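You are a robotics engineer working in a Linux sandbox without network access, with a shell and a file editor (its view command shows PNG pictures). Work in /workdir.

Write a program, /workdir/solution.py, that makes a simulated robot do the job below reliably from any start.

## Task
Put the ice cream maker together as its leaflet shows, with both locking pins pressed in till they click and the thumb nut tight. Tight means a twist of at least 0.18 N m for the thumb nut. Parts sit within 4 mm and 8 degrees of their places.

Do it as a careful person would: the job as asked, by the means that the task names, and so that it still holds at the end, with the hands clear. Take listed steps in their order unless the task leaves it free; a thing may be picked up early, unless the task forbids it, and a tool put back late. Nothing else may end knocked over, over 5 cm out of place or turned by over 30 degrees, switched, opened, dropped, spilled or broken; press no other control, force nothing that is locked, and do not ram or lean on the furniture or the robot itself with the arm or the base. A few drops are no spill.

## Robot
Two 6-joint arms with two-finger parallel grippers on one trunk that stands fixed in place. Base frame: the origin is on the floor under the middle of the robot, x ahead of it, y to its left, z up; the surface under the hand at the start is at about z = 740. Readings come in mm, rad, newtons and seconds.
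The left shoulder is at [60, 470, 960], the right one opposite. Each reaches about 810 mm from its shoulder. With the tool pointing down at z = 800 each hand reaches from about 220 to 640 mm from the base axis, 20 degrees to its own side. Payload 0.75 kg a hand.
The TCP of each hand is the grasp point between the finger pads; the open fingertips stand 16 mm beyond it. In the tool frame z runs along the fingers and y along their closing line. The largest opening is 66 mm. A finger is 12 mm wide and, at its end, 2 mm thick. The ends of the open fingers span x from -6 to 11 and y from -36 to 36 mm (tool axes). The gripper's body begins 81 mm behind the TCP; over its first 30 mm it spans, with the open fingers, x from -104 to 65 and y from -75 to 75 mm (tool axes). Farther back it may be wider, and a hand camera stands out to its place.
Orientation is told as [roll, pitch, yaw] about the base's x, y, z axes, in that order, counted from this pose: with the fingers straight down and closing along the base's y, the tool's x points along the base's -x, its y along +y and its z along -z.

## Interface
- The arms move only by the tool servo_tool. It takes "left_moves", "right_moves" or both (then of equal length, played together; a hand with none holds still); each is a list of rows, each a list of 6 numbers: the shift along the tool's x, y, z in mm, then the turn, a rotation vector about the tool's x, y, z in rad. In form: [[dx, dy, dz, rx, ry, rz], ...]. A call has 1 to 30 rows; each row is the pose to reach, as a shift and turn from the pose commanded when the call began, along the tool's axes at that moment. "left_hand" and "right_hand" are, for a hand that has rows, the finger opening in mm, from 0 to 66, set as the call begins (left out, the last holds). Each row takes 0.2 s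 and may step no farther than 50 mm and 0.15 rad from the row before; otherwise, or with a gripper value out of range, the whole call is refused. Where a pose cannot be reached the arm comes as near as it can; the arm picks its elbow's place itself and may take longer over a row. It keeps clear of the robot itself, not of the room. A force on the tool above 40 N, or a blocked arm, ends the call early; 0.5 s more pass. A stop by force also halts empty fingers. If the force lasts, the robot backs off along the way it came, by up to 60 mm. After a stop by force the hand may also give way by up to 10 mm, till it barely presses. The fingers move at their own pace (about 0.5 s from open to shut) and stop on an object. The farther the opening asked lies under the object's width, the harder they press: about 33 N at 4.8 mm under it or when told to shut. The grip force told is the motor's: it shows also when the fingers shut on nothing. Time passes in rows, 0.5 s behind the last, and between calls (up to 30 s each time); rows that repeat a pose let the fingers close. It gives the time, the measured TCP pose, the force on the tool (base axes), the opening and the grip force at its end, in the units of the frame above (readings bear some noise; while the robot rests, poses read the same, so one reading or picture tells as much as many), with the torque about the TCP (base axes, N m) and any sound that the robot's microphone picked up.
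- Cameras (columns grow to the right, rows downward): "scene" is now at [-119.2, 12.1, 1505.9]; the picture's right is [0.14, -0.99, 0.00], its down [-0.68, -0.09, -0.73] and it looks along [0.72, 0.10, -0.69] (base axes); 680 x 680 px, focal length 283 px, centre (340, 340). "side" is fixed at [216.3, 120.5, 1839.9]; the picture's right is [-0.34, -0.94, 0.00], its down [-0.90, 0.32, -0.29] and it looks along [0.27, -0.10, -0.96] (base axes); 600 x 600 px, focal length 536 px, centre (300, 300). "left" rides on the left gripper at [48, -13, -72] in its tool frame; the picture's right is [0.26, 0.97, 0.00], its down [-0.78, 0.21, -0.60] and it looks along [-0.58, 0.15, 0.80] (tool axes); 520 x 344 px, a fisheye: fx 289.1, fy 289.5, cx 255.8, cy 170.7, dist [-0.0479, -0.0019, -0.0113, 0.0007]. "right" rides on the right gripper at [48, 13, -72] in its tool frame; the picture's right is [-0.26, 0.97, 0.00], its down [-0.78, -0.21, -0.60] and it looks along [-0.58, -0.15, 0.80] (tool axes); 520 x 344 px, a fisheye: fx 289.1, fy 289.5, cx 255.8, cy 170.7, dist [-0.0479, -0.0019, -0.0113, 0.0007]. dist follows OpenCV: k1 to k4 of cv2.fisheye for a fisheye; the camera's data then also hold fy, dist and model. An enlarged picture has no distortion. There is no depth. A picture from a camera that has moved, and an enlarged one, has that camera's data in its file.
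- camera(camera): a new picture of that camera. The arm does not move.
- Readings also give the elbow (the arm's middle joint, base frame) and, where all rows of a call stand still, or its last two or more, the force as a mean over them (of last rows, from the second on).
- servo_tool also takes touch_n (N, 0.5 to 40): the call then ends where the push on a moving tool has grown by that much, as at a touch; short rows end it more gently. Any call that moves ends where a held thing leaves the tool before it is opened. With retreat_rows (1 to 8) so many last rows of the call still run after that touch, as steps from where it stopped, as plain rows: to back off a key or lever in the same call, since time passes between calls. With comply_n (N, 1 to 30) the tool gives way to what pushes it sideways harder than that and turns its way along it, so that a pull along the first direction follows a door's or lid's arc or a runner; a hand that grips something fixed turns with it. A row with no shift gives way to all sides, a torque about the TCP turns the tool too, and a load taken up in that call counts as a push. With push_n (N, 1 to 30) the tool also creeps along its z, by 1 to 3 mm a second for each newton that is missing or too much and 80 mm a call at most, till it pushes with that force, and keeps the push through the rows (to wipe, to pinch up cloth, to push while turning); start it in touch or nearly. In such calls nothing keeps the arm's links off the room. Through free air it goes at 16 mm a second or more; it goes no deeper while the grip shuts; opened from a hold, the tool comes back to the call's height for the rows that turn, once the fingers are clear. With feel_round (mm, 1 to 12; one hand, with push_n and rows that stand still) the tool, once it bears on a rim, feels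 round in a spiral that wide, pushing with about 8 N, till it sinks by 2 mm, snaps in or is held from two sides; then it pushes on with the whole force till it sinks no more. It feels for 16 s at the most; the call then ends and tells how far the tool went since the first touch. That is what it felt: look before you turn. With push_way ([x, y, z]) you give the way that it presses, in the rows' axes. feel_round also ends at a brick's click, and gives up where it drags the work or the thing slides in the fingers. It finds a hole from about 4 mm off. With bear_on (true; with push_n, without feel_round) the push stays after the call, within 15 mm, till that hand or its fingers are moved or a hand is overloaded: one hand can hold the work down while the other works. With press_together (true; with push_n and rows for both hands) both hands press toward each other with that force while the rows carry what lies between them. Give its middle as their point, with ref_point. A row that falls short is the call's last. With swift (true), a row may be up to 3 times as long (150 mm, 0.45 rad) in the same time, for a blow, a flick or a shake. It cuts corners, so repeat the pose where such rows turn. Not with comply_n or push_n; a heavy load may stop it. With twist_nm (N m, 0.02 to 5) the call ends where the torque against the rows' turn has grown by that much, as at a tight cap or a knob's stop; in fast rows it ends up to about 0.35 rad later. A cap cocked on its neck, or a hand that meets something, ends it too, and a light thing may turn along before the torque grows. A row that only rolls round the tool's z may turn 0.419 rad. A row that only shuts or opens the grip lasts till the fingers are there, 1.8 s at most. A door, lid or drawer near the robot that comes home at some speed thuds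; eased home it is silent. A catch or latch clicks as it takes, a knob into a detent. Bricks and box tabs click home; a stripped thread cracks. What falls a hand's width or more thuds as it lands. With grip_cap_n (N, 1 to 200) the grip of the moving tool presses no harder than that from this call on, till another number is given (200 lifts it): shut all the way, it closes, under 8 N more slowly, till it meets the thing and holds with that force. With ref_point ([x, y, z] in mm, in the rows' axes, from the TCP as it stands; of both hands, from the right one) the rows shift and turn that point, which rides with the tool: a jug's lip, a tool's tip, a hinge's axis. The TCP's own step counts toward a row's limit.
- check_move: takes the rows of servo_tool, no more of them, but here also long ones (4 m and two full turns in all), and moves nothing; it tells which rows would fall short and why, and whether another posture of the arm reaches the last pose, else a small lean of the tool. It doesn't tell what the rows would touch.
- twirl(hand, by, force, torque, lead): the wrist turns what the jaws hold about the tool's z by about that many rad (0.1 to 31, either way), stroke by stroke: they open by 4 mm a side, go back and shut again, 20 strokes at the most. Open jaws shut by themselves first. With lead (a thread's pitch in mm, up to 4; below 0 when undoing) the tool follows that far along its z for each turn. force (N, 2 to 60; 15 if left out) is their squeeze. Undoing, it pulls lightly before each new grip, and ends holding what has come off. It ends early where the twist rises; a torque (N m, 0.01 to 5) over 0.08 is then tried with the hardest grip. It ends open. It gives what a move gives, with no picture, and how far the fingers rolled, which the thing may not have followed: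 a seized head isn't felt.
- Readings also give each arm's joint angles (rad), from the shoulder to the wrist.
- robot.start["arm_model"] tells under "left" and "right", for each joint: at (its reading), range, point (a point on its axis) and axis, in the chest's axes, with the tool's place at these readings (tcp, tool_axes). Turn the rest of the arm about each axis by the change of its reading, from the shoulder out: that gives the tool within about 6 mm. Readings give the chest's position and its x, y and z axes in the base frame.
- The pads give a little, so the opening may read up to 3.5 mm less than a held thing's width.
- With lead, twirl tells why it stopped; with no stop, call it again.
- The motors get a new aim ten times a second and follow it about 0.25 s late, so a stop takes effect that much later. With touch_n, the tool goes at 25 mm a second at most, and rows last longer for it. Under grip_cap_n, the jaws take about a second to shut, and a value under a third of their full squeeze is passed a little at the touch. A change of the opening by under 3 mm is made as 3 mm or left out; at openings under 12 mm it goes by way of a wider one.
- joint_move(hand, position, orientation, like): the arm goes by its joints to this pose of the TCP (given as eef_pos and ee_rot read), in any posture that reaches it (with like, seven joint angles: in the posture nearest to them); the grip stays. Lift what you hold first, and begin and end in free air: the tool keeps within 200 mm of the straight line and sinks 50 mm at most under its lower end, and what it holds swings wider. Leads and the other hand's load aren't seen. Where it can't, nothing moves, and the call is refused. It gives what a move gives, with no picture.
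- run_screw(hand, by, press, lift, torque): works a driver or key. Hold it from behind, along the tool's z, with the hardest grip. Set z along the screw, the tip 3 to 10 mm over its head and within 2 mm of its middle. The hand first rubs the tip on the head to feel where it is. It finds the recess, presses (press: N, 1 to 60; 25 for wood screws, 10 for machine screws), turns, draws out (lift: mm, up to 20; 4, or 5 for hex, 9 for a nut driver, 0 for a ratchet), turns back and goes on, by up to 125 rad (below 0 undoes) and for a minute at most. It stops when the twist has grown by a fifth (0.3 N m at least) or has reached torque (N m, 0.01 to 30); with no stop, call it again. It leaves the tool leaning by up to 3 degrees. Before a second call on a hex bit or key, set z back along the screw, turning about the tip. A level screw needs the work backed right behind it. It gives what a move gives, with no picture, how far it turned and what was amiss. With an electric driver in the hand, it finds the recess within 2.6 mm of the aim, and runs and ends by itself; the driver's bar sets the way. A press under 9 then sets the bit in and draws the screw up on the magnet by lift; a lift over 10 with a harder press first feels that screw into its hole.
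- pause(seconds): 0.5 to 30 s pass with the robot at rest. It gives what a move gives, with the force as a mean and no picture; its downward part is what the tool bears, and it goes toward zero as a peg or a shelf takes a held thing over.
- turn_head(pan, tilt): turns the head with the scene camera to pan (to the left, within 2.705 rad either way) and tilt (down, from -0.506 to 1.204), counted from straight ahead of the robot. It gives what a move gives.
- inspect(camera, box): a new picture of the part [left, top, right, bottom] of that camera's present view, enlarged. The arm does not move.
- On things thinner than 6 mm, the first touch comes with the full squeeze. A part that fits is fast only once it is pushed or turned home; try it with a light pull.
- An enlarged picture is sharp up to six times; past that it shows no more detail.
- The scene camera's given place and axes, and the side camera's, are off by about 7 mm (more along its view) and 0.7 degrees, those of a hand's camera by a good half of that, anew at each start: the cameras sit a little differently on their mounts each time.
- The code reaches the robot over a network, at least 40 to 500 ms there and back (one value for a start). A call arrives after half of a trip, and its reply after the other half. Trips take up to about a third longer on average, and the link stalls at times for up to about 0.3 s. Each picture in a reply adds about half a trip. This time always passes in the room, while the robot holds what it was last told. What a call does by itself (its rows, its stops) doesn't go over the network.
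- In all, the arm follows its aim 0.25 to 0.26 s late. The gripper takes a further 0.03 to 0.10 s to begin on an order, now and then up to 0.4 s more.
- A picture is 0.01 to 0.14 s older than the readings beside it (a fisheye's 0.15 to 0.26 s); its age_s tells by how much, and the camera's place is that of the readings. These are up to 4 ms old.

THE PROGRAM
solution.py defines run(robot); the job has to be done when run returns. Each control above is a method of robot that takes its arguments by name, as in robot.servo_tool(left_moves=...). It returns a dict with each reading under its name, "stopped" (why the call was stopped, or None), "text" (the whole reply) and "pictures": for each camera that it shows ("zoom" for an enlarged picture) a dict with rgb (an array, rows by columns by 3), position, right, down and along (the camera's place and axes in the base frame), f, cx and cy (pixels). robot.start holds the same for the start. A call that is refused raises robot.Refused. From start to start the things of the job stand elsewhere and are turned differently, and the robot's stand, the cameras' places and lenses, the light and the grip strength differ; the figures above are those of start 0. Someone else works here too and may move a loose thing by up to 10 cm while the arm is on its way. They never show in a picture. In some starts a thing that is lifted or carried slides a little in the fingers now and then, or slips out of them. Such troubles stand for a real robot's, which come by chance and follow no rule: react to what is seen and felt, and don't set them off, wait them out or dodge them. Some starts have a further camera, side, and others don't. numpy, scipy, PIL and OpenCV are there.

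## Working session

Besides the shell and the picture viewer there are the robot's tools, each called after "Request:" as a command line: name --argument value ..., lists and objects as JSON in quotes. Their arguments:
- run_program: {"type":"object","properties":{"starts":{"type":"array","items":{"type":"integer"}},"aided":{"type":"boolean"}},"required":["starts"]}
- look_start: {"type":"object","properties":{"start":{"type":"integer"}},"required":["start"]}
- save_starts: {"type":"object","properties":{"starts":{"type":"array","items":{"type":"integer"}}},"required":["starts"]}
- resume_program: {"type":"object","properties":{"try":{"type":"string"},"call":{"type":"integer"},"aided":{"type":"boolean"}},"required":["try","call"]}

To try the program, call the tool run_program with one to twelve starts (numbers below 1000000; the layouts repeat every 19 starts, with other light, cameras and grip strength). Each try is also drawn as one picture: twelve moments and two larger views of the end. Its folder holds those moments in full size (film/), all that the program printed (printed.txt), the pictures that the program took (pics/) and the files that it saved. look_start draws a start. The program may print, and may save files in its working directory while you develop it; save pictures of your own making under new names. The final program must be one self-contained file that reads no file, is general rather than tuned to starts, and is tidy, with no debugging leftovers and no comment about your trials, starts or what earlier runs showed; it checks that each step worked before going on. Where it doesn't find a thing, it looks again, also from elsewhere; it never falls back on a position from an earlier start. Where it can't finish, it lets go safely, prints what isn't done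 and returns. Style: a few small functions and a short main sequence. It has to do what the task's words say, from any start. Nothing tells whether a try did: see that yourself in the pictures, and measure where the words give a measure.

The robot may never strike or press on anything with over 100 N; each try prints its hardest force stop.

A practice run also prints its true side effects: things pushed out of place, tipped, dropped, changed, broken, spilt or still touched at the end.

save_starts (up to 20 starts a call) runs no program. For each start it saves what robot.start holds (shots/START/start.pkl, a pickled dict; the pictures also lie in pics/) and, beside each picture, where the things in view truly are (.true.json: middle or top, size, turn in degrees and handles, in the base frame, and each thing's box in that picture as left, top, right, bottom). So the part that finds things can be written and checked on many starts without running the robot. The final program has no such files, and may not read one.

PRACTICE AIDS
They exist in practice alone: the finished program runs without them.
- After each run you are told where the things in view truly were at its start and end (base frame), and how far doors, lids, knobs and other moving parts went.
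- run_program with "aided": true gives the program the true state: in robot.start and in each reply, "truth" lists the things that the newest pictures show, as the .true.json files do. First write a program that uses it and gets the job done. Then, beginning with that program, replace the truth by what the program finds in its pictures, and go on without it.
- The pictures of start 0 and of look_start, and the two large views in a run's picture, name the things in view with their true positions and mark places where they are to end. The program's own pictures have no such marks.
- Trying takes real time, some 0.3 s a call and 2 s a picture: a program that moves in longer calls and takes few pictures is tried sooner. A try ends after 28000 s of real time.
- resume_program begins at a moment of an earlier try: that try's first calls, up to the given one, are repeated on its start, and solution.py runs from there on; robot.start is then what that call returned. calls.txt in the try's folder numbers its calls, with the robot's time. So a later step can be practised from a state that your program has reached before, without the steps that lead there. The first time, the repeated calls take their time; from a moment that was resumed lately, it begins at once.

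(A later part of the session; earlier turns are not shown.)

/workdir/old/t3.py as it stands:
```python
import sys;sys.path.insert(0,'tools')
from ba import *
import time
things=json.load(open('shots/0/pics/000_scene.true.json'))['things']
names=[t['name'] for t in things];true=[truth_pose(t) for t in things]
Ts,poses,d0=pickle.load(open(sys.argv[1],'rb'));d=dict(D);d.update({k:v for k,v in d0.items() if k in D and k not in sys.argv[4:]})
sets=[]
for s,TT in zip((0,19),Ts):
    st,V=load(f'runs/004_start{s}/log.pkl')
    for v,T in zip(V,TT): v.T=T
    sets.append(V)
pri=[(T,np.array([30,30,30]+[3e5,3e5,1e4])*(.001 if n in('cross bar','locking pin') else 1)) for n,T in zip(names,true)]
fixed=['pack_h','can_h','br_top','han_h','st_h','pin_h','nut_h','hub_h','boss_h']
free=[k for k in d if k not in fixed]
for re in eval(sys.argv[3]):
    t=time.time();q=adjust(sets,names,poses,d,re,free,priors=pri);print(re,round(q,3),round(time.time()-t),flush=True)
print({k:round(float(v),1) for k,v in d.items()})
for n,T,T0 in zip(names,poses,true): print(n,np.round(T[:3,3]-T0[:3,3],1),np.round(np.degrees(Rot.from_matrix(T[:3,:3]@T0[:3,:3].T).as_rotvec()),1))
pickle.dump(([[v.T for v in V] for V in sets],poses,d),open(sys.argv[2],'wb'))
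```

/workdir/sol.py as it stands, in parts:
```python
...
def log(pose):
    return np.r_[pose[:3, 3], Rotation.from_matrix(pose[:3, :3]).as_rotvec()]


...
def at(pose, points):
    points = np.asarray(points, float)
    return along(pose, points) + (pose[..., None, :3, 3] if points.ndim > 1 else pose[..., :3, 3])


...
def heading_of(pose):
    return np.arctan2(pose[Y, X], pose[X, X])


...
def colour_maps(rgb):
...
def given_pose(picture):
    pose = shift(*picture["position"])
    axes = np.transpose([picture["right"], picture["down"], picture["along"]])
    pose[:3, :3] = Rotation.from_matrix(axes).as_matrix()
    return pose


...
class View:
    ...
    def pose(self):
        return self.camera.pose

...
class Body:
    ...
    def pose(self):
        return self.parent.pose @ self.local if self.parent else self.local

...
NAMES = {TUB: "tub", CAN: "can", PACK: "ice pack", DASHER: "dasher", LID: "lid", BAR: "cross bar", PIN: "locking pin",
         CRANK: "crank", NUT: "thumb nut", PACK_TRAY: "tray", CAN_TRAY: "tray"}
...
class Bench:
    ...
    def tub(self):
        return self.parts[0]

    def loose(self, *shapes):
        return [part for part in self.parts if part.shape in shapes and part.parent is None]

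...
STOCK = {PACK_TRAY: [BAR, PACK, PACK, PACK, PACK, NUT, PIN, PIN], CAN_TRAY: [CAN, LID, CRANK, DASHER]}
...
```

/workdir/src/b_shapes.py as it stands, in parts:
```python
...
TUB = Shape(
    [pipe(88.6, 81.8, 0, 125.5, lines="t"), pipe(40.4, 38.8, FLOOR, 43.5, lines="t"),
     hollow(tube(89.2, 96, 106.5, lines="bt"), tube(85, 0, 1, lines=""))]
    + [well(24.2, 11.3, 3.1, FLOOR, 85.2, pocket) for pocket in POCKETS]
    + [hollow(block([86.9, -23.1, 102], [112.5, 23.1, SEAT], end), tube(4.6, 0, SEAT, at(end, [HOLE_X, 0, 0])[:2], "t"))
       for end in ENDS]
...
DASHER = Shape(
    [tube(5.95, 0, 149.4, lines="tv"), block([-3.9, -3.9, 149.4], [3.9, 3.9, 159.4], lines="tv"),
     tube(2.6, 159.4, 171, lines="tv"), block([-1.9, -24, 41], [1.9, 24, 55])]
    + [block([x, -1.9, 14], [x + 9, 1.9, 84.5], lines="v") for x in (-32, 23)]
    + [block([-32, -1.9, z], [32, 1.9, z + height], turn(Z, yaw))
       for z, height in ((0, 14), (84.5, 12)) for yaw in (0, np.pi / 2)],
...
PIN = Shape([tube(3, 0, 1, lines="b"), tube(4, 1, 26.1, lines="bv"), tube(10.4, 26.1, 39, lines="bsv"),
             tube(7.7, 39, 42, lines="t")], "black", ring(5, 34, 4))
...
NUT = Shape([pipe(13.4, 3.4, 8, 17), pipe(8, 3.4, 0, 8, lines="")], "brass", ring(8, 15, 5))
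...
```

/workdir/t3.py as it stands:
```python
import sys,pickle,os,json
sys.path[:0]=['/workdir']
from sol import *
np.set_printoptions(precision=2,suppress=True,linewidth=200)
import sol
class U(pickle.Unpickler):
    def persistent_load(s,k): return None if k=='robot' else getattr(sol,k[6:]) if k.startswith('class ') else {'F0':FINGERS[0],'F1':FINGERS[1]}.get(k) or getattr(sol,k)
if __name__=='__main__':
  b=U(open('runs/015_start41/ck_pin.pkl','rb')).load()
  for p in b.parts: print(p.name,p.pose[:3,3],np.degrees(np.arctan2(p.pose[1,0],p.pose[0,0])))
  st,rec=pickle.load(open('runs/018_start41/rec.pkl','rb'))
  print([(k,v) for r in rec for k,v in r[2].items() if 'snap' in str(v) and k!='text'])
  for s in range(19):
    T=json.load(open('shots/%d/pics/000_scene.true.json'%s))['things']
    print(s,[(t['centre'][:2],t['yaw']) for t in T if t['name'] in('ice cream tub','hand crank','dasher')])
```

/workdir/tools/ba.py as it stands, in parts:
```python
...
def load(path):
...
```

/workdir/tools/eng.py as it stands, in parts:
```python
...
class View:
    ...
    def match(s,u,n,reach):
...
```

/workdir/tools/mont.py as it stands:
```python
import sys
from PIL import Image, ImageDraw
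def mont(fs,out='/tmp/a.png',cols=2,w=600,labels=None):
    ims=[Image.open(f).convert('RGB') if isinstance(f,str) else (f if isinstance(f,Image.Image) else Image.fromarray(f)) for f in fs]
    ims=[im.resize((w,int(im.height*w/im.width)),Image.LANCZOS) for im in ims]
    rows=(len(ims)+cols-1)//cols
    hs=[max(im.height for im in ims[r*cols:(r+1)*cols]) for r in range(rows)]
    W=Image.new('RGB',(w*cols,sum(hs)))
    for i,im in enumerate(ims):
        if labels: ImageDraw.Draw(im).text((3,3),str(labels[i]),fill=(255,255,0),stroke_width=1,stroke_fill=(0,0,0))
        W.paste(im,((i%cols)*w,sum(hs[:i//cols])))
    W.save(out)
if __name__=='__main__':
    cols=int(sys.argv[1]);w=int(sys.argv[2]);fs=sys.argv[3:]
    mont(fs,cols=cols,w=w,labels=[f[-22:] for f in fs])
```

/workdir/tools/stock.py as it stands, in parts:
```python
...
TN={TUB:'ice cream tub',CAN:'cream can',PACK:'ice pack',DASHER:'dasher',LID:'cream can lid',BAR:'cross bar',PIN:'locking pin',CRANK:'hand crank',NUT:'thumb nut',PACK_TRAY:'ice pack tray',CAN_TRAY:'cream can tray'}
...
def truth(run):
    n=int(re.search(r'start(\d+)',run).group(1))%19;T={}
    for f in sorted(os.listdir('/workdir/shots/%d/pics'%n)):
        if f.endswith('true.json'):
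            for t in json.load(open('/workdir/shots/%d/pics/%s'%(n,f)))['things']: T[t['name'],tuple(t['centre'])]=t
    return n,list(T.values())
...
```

Request:
run_program --starts '[126,127,128,129,130,131,132]'

```text
start 126: the program ran to its end; ended at 110 s after 26 calls; force stops 0; side effects: none; picture: runs/029_start126/film.png
truly, at the start (base frame, mm): ice cream tub middle [444.0, 79.0, 818.0], turned 2.0 degrees; ice pack middle [640.0, 445.0, 802.0], turned -122.0 degrees; ice pack middle [483.0, 382.0, 808.0], turned 179.0 degrees; ice pack middle [542.0, 312.0, 808.0], turned 1.0 degrees; ice pack middle [543.0, 252.0, 808.0], turned 1.0 degrees; cream can middle [557.0, -148.0, 803.0], turned -90.0 degrees; dasher middle [413.0, -285.0, 831.0], turned -180.0 degrees; cream can lid middle [454.0, -123.0, 757.0], turned 26.0 degrees; cross bar middle [358.0, 370.0, 765.0], turned -99.0 degrees; hand crank middle [488.0, -242.0, 775.0], turned 110.0 degrees; locking pin middle [483.0, 428.0, 756.0], turned 30.0 degrees; locking pin middle [630.0, 353.0, 748.0], turned 145.0 degrees; thumb nut middle [426.0, 304.0, 754.0], turned -22.0 degrees; ice pack tray middle [456.0, 340.0, 755.0], turned -89.0 degrees; cream can tray middle [492.0, -208.0, 753.0], turned -90.0 degrees
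truly, at the end (base frame, mm): ice cream tub middle [444.0, 79.0, 818.0], turned 2.0 degrees; ice pack middle [640.0, 445.0, 802.0], turned -122.0 degrees; ice pack middle [483.0, 382.0, 808.0], turned 179.0 degrees; ice pack middle [542.0, 312.0, 808.0], turned 1.0 degrees; ice pack middle [543.0, 252.0, 808.0], turned 1.0 degrees; cream can middle [557.0, -148.0, 803.0], turned -90.0 degrees; dasher middle [413.0, -285.0, 831.0], turned -180.0 degrees; cream can lid middle [454.0, -123.0, 757.0], turned 26.0 degrees; cross bar middle [358.0, 370.0, 765.0], turned -99.0 degrees; hand crank middle [488.0, -242.0, 775.0], turned 110.0 degrees; locking pin middle [483.0, 428.0, 756.0], turned 30.0 degrees; locking pin middle [630.0, 353.0, 748.0], turned 145.0 degrees; thumb nut middle [426.0, 304.0, 754.0], turned -22.0 degrees; ice pack tray middle [456.0, 340.0, 755.0], turned -89.0 degrees
calls 26 pics 11 clock 109.60 real 225

start 127: the program ran to its end; ended at 127 s after 31 calls; force stops 0; side effects: none; picture: runs/029_start127/film.png
truly, at the start (base frame, mm): ice cream tub middle [489.0, 35.0, 818.0], turned 169.0 degrees; ice pack middle [383.0, 360.0, 808.0], turned 51.0 degrees; ice pack middle [445.0, 307.0, 808.0], turned -76.0 degrees; ice pack middle [505.0, 275.0, 808.0], turned 0.0 degrees; ice pack middle [365.0, 202.0, 808.0], turned 140.0 degrees; cream can middle [457.0, -196.0, 803.0], turned -95.0 degrees; dasher middle [594.0, -232.0, 825.0], turned -65.0 degrees; cream can lid middle [353.0, -156.0, 757.0], turned -36.0 degrees; cross bar middle [294.0, 377.0, 762.0], turned -88.0 degrees; hand crank middle [336.0, -330.0, 775.0], turned -15.0 degrees; locking pin middle [595.0, 317.0, 749.0], turned 138.0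 degrees; locking pin middle [454.0, 389.0, 756.0], turned -150.0 degrees; thumb nut middle [394.0, 277.0, 754.0], turned 87.0 degrees; cream can tray middle [387.0, -250.0, 753.0], turned -95.0 degrees; ice pack tray middle [420.0, 305.0, 755.0], turned -90.0 degrees
truly, at the end (base frame, mm): ice cream tub middle [489.0, 35.0, 818.0], turned 169.0 degrees; ice pack middle [383.0, 360.0, 808.0], turned 51.0 degrees; ice pack middle [445.0, 307.0, 808.0], turned -76.0 degrees; ice pack middle [505.0, 275.0, 808.0], turned 0.0 degrees; ice pack middle [365.0, 202.0, 808.0], turned 140.0 degrees; cream can middle [457.0, -196.0, 803.0], turned -95.0 degrees; dasher middle [594.0, -232.0, 825.0], turned -65.0 degrees; cream can lid middle [353.0, -156.0, 757.0], turned -36.0 degrees; cross bar middle [294.0, 377.0, 762.0], turned -88.0 degrees; hand crank middle [336.0, -330.0, 775.0], turned -15.0 degrees; locking pin middle [595.0, 317.0, 749.0], turned 138.0 degrees; locking pin middle [454.0, 389.0, 756.0], turned -150.0 degrees; thumb nut middle [394.0, 277.0, 754.0], turned 87.0 degrees; ice pack tray middle [420.0, 305.0, 755.0], turned -90.0 degrees
calls 31 pics 14 clock 126.70 real 232

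start 128: the program ran to its end; ended at 96 s after 24 calls; force stops 0; side effects: none; picture: runs/029_start128/film.png
truly, at the start (base frame, mm): ice cream tub middle [444.0, -13.0, 818.0], turned -81.0 degrees; ice pack middle [465.0, 280.0, 808.0], turned -89.0 degrees; ice pack middle [403.0, 291.0, 808.0], turned -177.0 degrees; ice pack middle [505.0, 225.0, 808.0], turned 0.0 degrees; ice pack middle [505.0, 165.0, 808.0], turned 0.0 degrees; cream can middle [458.0, -240.0, 803.0], turned -93.0 degrees; dasher middle [579.0, -333.0, 825.0], turned -80.0 degrees; cream can lid middle [301.0, -385.0, 757.0], turned 84.0 degrees; cross bar middle [335.0, 255.0, 765.0], turned -90.0 degrees; hand crank middle [348.0, -320.0, 775.0], turned 171.0 degrees; locking pin middle [399.0, 342.0, 756.0], turned -144.0 degrees; locking pin middle [584.0, 339.0, 748.0], turned -84.0 degrees; thumb nut middle [281.0, 119.0, 751.0], turned 148.0 degrees; cream can tray middle [390.0, -297.0, 753.0], turned -93.0 degrees; ice pack tray middle [420.0, 255.0, 755.0], turned -90.0 degrees
truly, at the end (base frame, mm): ice cream tub middle [444.0, -13.0, 818.0], turned -81.0 degrees; ice pack middle [465.0, 280.0, 808.0], turned -89.0 degrees; ice pack middle [403.0, 291.0, 808.0], turned -177.0 degrees; ice pack middle [505.0, 225.0, 808.0], turned 0.0 degrees; ice pack middle [505.0, 165.0, 808.0], turned 0.0 degrees; cream can middle [458.0, -240.0, 803.0], turned -93.0 degrees; dasher middle [579.0, -333.0, 825.0], turned -80.0 degrees; cream can lid middle [301.0, -385.0, 757.0], turned 84.0 degrees; cross bar middle [335.0, 255.0, 765.0], turned -90.0 degrees; hand crank middle [348.0, -320.0, 775.0], turned 171.0 degrees; locking pin middle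 [399.0, 342.0, 756.0], turned -144.0 degrees; locking pin middle [584.0, 339.0, 748.0], turned -84.0 degrees; thumb nut middle [281.0, 119.0, 751.0], turned 148.0 degrees; cream can tray middle [390.0, -297.0, 753.0], turned -93.0 degrees
calls 24 pics 11 clock 96.00 real 191

start 129: the program ran to its end; ended at 98 s after 25 calls; force stops 0; side effects: none; picture: runs/029_start129/film.png
truly, at the start (base frame, mm): ice cream tub middle [476.0, 23.0, 818.0], turned -87.0 degrees; ice pack middle [623.0, 296.0, 802.0], turned 66.0 degrees; ice pack middle [656.0, 379.0, 802.0], turned 167.0 degrees; ice pack middle [555.0, 275.0, 808.0], turned 0.0 degrees; ice pack middle [555.0, 215.0, 808.0], turned 0.0 degrees; cream can middle [535.0, -185.0, 803.0], turned -90.0 degrees; dasher middle [535.0, -305.0, 831.0], turned -90.0 degrees; cream can lid middle [410.0, -180.0, 757.0], turned -90.0 degrees; cross bar middle [338.0, 380.0, 761.0], turned -70.0 degrees; hand crank middle [392.0, -272.0, 775.0], turned 78.0 degrees; locking pin middle [556.0, 393.0, 756.0], turned -94.0 degrees; locking pin middle [431.0, 303.0, 756.0], turned 136.0 degrees; thumb nut middle [341.0, 164.0, 751.0], turned 23.0 degrees; cream can tray middle [470.0, -245.0, 753.0], turned -90.0 degrees; ice pack tray middle [470.0, 305.0, 755.0], turned -90.0 degrees
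truly, at the end (base frame, mm): ice cream tub middle [476.0, 23.0, 818.0], turned -87.0 degrees; ice pack middle [623.0, 296.0, 802.0], turned 66.0 degrees; ice pack middle [656.0, 379.0, 802.0], turned 167.0 degrees; ice pack middle [555.0, 275.0, 808.0], turned 0.0 degrees; ice pack middle [555.0, 215.0, 808.0], turned 0.0 degrees; cream can middle [535.0, -185.0, 803.0], turned -90.0 degrees; dasher middle [535.0, -305.0, 831.0], turned -90.0 degrees; cream can lid middle [410.0, -180.0, 757.0], turned -90.0 degrees; cross bar middle [338.0, 380.0, 761.0], turned -70.0 degrees; hand crank middle [392.0, -272.0, 775.0], turned 78.0 degrees; locking pin middle [556.0, 393.0, 756.0], turned -94.0 degrees; locking pin middle [431.0, 303.0, 756.0], turned 136.0 degrees; thumb nut middle [341.0, 164.0, 751.0], turned 23.0 degrees
calls 25 pics 11 clock 97.80 real 204

start 130: the program ran to its end; ended at 82 s after 25 calls; force stops 0; side effects: none; picture: runs/029_start130/film.png
truly, at the start (base frame, mm): ice cream tub middle [416.0, 28.0, 818.0], turned 157.0 degrees; ice pack middle [603.0, 377.0, 802.0], turned -63.0 degrees; ice pack middle [597.0, 291.0, 802.0], turned 36.0 degrees; ice pack middle [505.0, 275.0, 808.0], turned 0.0 degrees; ice pack middle [505.0, 215.0, 808.0], turned 0.0 degrees; cream can middle [461.0, -209.0, 803.0], turned 52.0 degrees; dasher middle [485.0, -305.0, 831.0], turned -90.0 degrees; cream can lid middle [360.0, -180.0, 757.0], turned -90.0 degrees; cross bar middle [335.0, 305.0, 765.0], turned -90.0 degrees; hand crank middle [337.0, -305.0, 775.0], turned 92.0 degrees; locking pin middle [288.0, 367.0, 756.0], turned -177.0 degrees; locking pin middle [255.0, 344.0, 749.0], turned -69.0 degrees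; thumb nut middle [430.0, 265.0, 754.0], turned 81.0 degrees; cream can tray middle [420.0, -245.0, 753.0], turned -90.0 degrees
truly, at the end (base frame, mm): ice cream tub middle [416.0, 28.0, 818.0], turned 157.0 degrees; ice pack middle [603.0, 377.0, 802.0], turned -63.0 degrees; ice pack middle [597.0, 291.0, 802.0], turned 36.0 degrees; ice pack middle [505.0, 275.0, 808.0], turned 0.0 degrees; ice pack middle [505.0, 215.0, 808.0], turned 0.0 degrees; cream can middle [461.0, -209.0, 803.0], turned 52.0 degrees; dasher middle [485.0, -305.0, 831.0], turned -90.0 degrees; cream can lid middle [360.0, -180.0, 757.0], turned -90.0 degrees; cross bar middle [335.0, 305.0, 765.0], turned -90.0 degrees; hand crank middle [337.0, -305.0, 775.0], turned 92.0 degrees; locking pin middle [288.0, 367.0, 756.0], turned -177.0 degrees; locking pin middle [255.0, 344.0, 749.0], turned -69.0 degrees; thumb nut middle [430.0, 265.0, 754.0], turned 81.0 degrees; ice pack tray middle [420.0, 305.0, 755.0], turned -90.0 degrees
calls 25 pics 11 clock 81.70 real 153

start 131: the program ran to its end; ended at 97 s after 25 calls; force stops 0; side effects: none; picture: runs/029_start131/film.png
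truly, at the start (base frame, mm): ice cream tub middle [399.0, 23.0, 818.0], turned 18.0 degrees; ice pack middle [461.0, 405.0, 808.0], turned -105.0 degrees; ice pack middle [596.0, 332.0, 802.0], turned 52.0 degrees; ice pack middle [505.0, 275.0, 808.0], turned 0.0 degrees; ice pack middle [505.0, 215.0, 808.0], turned 0.0 degrees; cream can middle [588.0, -269.0, 797.0], turned 138.0 degrees; dasher middle [483.0, -304.0, 831.0], turned -90.0 degrees; cream can lid middle [359.0, -179.0, 757.0], turned -90.0 degrees; cross bar middle [335.0, 305.0, 765.0], turned -90.0 degrees; hand crank middle [395.0, -295.0, 775.0], turned 90.0 degrees; locking pin middle [218.0, 373.0, 751.0], turned -161.0 degrees; locking pin middle [438.0, 296.0, 756.0], turned 150.0 degrees; thumb nut middle [415.0, 235.0, 754.0], turned -180.0 degrees; cream can tray middle [419.0, -244.0, 753.0], turned -90.0 degrees; ice pack tray middle [420.0, 305.0, 755.0], turned -90.0 degrees
truly, at the end (base frame, mm): ice cream tub middle [399.0, 23.0, 818.0], turned 18.0 degrees; ice pack middle [461.0, 405.0, 808.0], turned -105.0 degrees; ice pack middle [596.0, 332.0, 802.0], turned 52.0 degrees; ice pack middle [505.0, 275.0, 808.0], turned 0.0 degrees; ice pack middle [505.0, 215.0, 808.0], turned 0.0 degrees; cream can middle [588.0, -269.0, 797.0], turned 138.0 degrees; dasher middle [483.0, -304.0, 831.0], turned -90.0 degrees; cream can lid middle [359.0, -179.0, 757.0], turned -90.0 degrees; cross bar middle [335.0, 305.0, 765.0], turned -90.0 degrees; hand crank middle [395.0, -295.0, 775.0], turned 90.0 degrees; locking pin middle [218.0, 373.0, 751.0], turned -161.0 degrees; locking pin middle [438.0, 296.0, 756.0], turned 150.0 degrees; thumb nut middle [415.0, 235.0, 754.0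], turned -180.0 degrees; ice pack tray middle [420.0, 305.0, 755.0], turned -90.0 degrees
calls 25 pics 11 clock 96.50 real 201

start 132: the program ran to its end; ended at 100 s after 25 calls; force stops 0; side effects: none; picture: runs/029_start132/film.png
truly, at the start (base frame, mm): ice cream tub middle [424.0, 48.0, 818.0], turned -11.0 degrees; ice pack middle [463.0, 381.0, 808.0], turned 127.0 degrees; ice pack middle [608.0, 312.0, 802.0], turned 155.0 degrees; ice pack middle [505.0, 275.0, 808.0], turned 0.0 degrees; ice pack middle [505.0, 215.0, 808.0], turned 0.0 degrees; cream can middle [589.0, -200.0, 797.0], turned -72.0 degrees; dasher middle [458.0, -301.0, 831.0], turned -95.0 degrees; cream can lid middle [343.0, -167.0, 757.0], turned -95.0 degrees; cross bar middle [335.0, 305.0, 765.0], turned -90.0 degrees; hand crank middle [369.0, -283.0, 775.0], turned -168.0 degrees; locking pin middle [401.0, 393.0, 756.0], turned -123.0 degrees; locking pin middle [415.0, 305.0, 767.0], turned 180.0 degrees; thumb nut middle [442.0, 244.0, 754.0], turned -42.0 degrees; ice pack tray middle [420.0, 305.0, 755.0], turned -90.0 degrees; cream can tray middle [398.0, -236.0, 753.0], turned -95.0 degrees
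truly, at the end (base frame, mm): ice cream tub middle [424.0, 48.0, 818.0], turned -11.0 degrees; ice pack middle [463.0, 381.0, 808.0], turned 127.0 degrees; ice pack middle [608.0, 312.0, 802.0], turned 155.0 degrees; ice pack middle [505.0, 275.0, 808.0], turned 0.0 degrees; ice pack middle [505.0, 215.0, 808.0], turned 0.0 degrees; cream can middle [589.0, -200.0, 797.0], turned -72.0 degrees; dasher middle [458.0, -301.0, 831.0], turned -95.0 degrees; cream can lid middle [343.0, -167.0, 757.0], turned -95.0 degrees; cross bar middle [335.0, 305.0, 765.0], turned -90.0 degrees; hand crank middle [369.0, -283.0, 775.0], turned -168.0 degrees; locking pin middle [401.0, 393.0, 756.0], turned -123.0 degrees; locking pin middle [415.0, 305.0, 767.0], turned 180.0 degrees; thumb nut middle [442.0, 244.0, 754.0], turned -42.0 degrees; ice pack tray middle [420.0, 305.0, 755.0], turned -90.0 degrees
calls 25 pics 11 clock 100.00 real 205
```

```bash
cd /workdir && cat > t12.py <<'E'
import sys;sys.path[:0]=['/workdir/tools']
from stock import *
from t3 import U
for run in sys.argv[1:]:
    b=U(open(run+'/ck_stock.pkl','rb')).load();n,T=truth(run)
    off=at(b.tub.pose,TUB.middle)-[x['centre'] for x in T if x['name']==TN[TUB]][0];out=[]
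    for p in b.parts:
        c=[x for x in T if x['name']==TN[p.shape]];m=at(p.pose,p.shape.middle)-off
        if p.shape in STOCK: out.append('%s yaw %.0f'%(TN[p.shape][:5],np.degrees(heading_of(p.pose))))
        if not c: continue
        x=min(c,key=lambda x:norm(m-x['centre']));e=norm(m-x['centre']);tilt=np.degrees(np.arccos(min(1,p.pose[2,2])))
        if e>10 or abs(tilt-x['tilt'])>12: out.append('BAD %s e%.0f tilt %.0f/%d'%(p.name,e,tilt,x['tilt']))
    for s in TN:
        k=sum(v.count(s) for v in STOCK.values()) or 1
        if len(b.loose(s))<k: out.append('MISSING '+NAMES[s])
    L=[l.split('] detect ')[1] for l in open(run+'/log.txt') if '] detect ' in l]
    W=[]
    for l in L:
        m=re.match(r'([a-z ]+) (\d) (\S+)',l);v=float(m[3])/int(m[2])
        if v<0.4: W.append((m[1],round(v,2)))
    print(run[5:],'L%d'%n,off.round(),out,W)
E
python3 t12.py runs/028_* runs/029_*
```

```text
028_start114 L0 [ 3. -0. -0.] ['ice p yaw -0', 'cream yaw 1'] [('tray', 0.3), ('tray', 0.35)]
028_start115 L1 [ 1.  2. -0.] ['ice p yaw 1', 'BAD locking pin e11 tilt 68/90', 'cream yaw -3'] [('tray', 0.35), ('tray', 0.31), ('locking pin', 0.28)]
028_start116 L2 [-0. -1. -1.] ['ice p yaw -1', 'cream yaw 179'] [('tray', 0.38)]
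028_start117 L3 [-7. -9. -1.] ['ice p yaw -1', 'cream yaw -4'] [('tray', 0.29), ('tray', 0.37), ('locking pin', 0.4), ('dasher', 0.39)]
028_start118 L4 [-7.  5. -0.] ['ice p yaw 1', 'cream yaw 7'] [('locking pin', 0.33)]
028_start119 L5 [ 1. -5. -0.] ['ice p yaw -4', 'cream yaw -4'] [('tray', 0.23), ('tray', 0.26)]
028_start120 L6 [-1.  5. -0.] ['ice p yaw 1', 'cream yaw 1'] [('tray', 0.31), ('tray', 0.39)]
028_start121 L7 [-1. -0. -0.] ['ice p yaw 0', 'cream yaw 3'] [('tray', 0.33)]
028_start122 L8 [-4. -0. -0.] ['ice p yaw -0', 'cream yaw -0'] [('locking pin', 0.3)]
028_start123 L9 [-6. -2. -0.] ['ice p yaw -1', 'cream yaw 173'] [('tray', 0.21), ('tray', 0.37)]
028_start124 L10 [ 5. -6. -0.] ['ice p yaw -6', 'cream yaw -176'] [('tray', 0.36), ('tray', 0.37)]
028_start125 L11 [-6. -3. -0.] ['ice p yaw -1', 'BAD locking pin e19 tilt 95/101', 'BAD locking pin e124 tilt 136/104', 'cream yaw 2'] [('tray', 0.26), ('tray', 0.26), ('locking pin', 0.2), ('locking pin', 0.2)]
029_start126 L12 [-4.  0. -0.] ['ice p yaw 1', 'cream yaw -1'] [('tray', 0.3), ('tray', 0.31), ('locking pin', 0.34)]
029_start127 L13 [ 2. -0. -0.] ['ice p yaw -0', 'cream yaw -5', 'MISSING dasher'] [('tray', 0.15), ('tray', 0.28), ('tray', 0.36), ('locking pin', 0.34), ('dasher', -0.06)]
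029_start128 L14 [ 9. -1. -0.] ['ice p yaw -0', 'cream yaw -3'] [('tray', 0.29), ('tray', 0.37)]
029_start129 L15 [ 2.  6. -0.] ['ice p yaw 0', 'BAD locking pin e17 tilt 100/90', 'cream yaw 0'] [('tray', 0.34), ('thumb nut', 0.38), ('locking pin', 0.2)]
029_start130 L16 [-0.  2. -1.] ['ice p yaw 0', 'cream yaw -180'] []
029_start131 L17 [ 4. -4. -0.] ['ice p yaw -1', 'cream yaw 179'] [('tray', 0.34), ('tray', 0.36), ('locking pin', 0.24)]
029_start132 L18 [-1.  3. -1.] ['ice p yaw 1', 'cream yaw 176', 'MISSING locking pin'] [('tray', 0.3), ('tray', 0.39), ('locking pin', 0.12)]
```

```bash
cd /workdir && grep "detect\|pic" runs/029_start127/log.txt | tail -42 | cut -c1-130; python3 tools/mont.py 4 400 runs/029_start127/v0{07,08,09,10,11,12,13,14}.jpg
```

```text
[20 66 146]   pic 9 left f339 thumb nut 0.86 [ 0.2 -0.  -0.5  1.  -0.1  0. ]
[20 66 148] detect locking pin 4 1.63 [458. 388. 755.] tilt 94 1.6s
[20 66 148]   pic 2 scene f1147 locking pin 0.91 [ 0.   0.2 -0.2  5.9  1.7 -0.5]
[20 66 148]   pic 7 left f339 locking pin 0.66 [ 0.4 -0.5 -0.3 -0.  -0.9  0.2]
[20 66 148]   pic 8 left f339 locking pin 0.63 [-0.  -0.1 -0.1  0.9  0.2 -0. ]
[20 66 148]   pic 9 left f339 locking pin 0.72 [ 0.  -0.1 -0.2  0.8 -0.1 -0. ]
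[20 66 157] detect locking pin 4 1.34 [600. 313. 746.] tilt 87 8.8s
[20 66 157]   pic 7 left f339 locking pin 0.84 [-0.8  1.1  0.4  1.7  0.7  0.1]
[20 66 157]   pic 9 left f339 locking pin 0.81 [ 0.1 -0.  -0.1 -0.3 -0.  -0. ]
[23 103 188]   pic 11 right f339 tub 0.82 [  1.8  12.6 -18.6   2.7   2.    4.5]
[23 103 189]   pic 11 right f339 tray 0.78 [ 0.5  0.1 -0.5 -0.2  0.  -0.1]
[23 103 189]   pic 11 right f339 finger 0.92 [ 1.8 -2.8  0.7 -0.2  0.1  0.4]
[23 103 189]   pic 11 right f339 finger 0.98 [ 0.9 -0.   0.1 -0.  -0.1 -0.4]
[23 103 191] detect tray 1 0.65 [ 386. -251.  755.] tilt 0 2.1s
[23 103 191]   pic 10 scene f1047 tray 0.90 [ 1.3 -0.4  0.5 -0.1 -0.1 -0.1]
[25 109 198]   pic 12 right f339 tub 0.90 [ 2.3 -1.3  1.2 -0.5 -0.1  0.2]
[25 109 198]   pic 12 right f339 tray 0.93 [-0.8  0.1 -0.2  0.2  0.2 -0. ]
[28 117 206]   pic 13 right f339 tray 0.91 [-1.2 -0.3 -0.  -0.   0.2  0.1]
[30 122 211]   pic 14 right f339 tub 1.00 [ 0.6 -1.2  1.4 -0.2 -0.   0.1]
[30 122 211]   pic 14 right f339 tray 0.88 [-0.1  0.3 -0.1  0.1 -0.  -0. ]
[31 127 219] detect tray 4 2.62 [ 388. -251.  753.] tilt 0 3.8s
[31 127 219]   pic 10 scene f1047 tray 0.90 [ 0.2  0.   0.1 -0.  -0.1 -0. ]
[31 127 219]   pic 12 right f339 tray 0.93 [-0.  -0.  -0.   0.1  0.   0.1]
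[31 127 219]   pic 13 right f339 tray 0.91 [-0.  0.  0.  0.  0.  0.]
[31 127 219]   pic 14 right f339 tray 0.88 [-0. -0.  0.  0. -0. -0.]
[31 127 221] detect can 4 2.55 [ 458. -196.  804.] tilt 0 1.7s
[31 127 221]   pic 10 scene f1047 can 0.76 [ 0.2  2.  -1.6  0.  -0.   0. ]
[31 127 221]   pic 12 right f339 can 0.63 [ 0.6 -1.8  1.9 -0.1 -0.1 -0. ]
[31 127 221]   pic 13 right f339 can 0.82 [-0.5 -0.3 -0.3  0.1 -0.2  0. ]
[31 127 221]   pic 14 right f339 can 0.90 [-0.3 -0.  -0.   0.1 -0.  -0. ]
[31 127 222] detect lid 4 2.91 [ 354. -156.  758.] tilt 0 1.3s
[31 127 223]   pic 10 scene f1047 lid 0.76 [-1.1 -0.7 -2.  -0.   0.   0. ]
[31 127 223]   pic 12 right f339 lid 0.89 [ 1.5  0.9  2.5  0.  -0.  -0. ]
[31 127 223]   pic 13 right f339 lid 0.92 [-0.1 -0.3 -0.5 -0.   0.  -0. ]
[31 127 223]   pic 14 right f339 lid 0.83 [ 0.  -0.1 -0.1 -0.   0.  -0. ]
[31 127 224] detect crank 4 2.95 [ 337. -330.  775.] tilt 0 1.5s
[31 127 224]   pic 10 scene f1047 crank 0.98 [ 0.   0.1  0.   0.  -0.  -0.3]
[31 127 224]   pic 12 right f339 crank 0.89 [ 0.2 -0.1 -0.3 -0.   0.   0.1]
[31 127 224]   pic 13 right f339 crank 0.74 [-0.1 -0.   0.2  0.  -0.  -0. ]
[31 127 224]   pic 14 right f339 crank 0.76 [-0.2  0.   0.3 -0.  -0.  -0. ]
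[31 127 233] detect dasher 4 -0.22 [ 683. -146.  823.] tilt 0 8.2s
[31 127 233] calls 31 pics 14 clock 126.70 real 232
```

View /tmp/a.png

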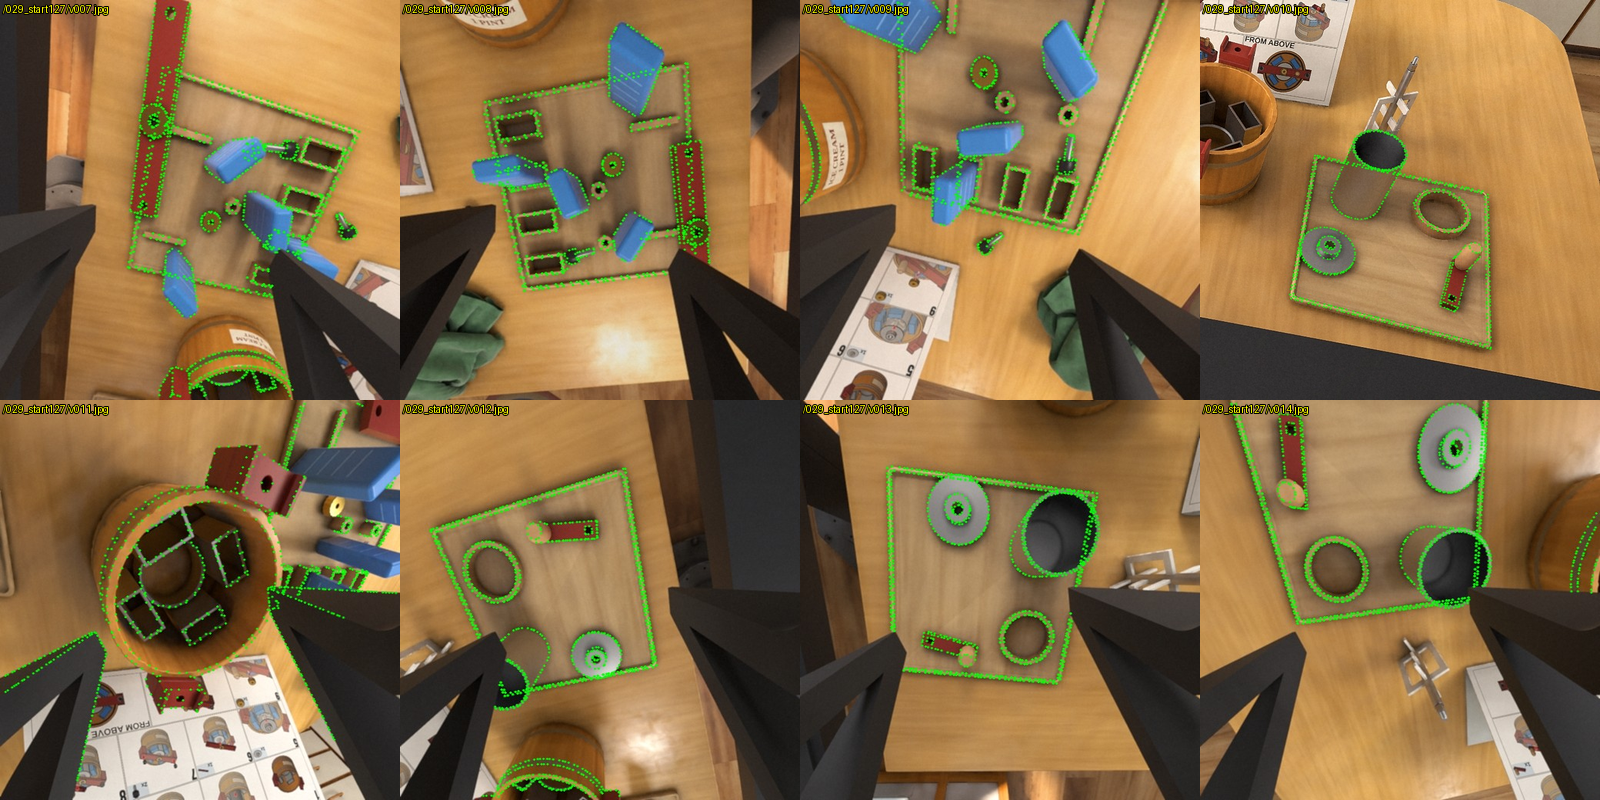

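```bash
cd /workdir && cat > t13.py <<'E'
import sys;sys.path[:0]=['/workdir/tools']
from stock import *
name=sys.argv[1];shape={'dasher':DASHER,'pin':PIN,'nut':NUT}[name];rows=[]
for run in sys.argv[2:]:
    st,rec=pickle.load(open(run+'/rec.pkl','rb'));n,T=truth(run)
    pics=[r[2]['pictures']['zoom'] for r in rec if r[0]=='inspect']
    for t in [t for t in T if t['name']==TN[shape]]:
      P=np.array(t['centre'],float);row=[]
      for p in [pics[i] for i in((-5,-3,-2,-1) if shape is DASHER else (1,3,4,5))]:
        q=at(inv(given_pose(p)),P);u=q[:2]/q[2]*p['f']+[p['cx'],p['cy']];im=cv2.imdecode(p['rgb'],1);h=int((100 if shape is DASHER else 55)*p['f']/q[2])
        m=(255*colour_maps(im)[shape.colour]).astype(np.uint8)
        for x in(im,np.dstack([m]*3)):
            row.append(cv2.resize(cv2.getRectSubPix(x,(2*h,2*h),tuple(map(float,u))),(170,170),interpolation=cv2.INTER_CUBIC)[...,::-1])
      rows.append(np.hstack(row))
cv2.imwrite('/tmp/a.png',np.vstack(rows))
E
python3 t13.py dasher runs/029_start127 runs/028_start11[478] runs/028_start12[025] runs/029_start128
```

```text
(no output)
```

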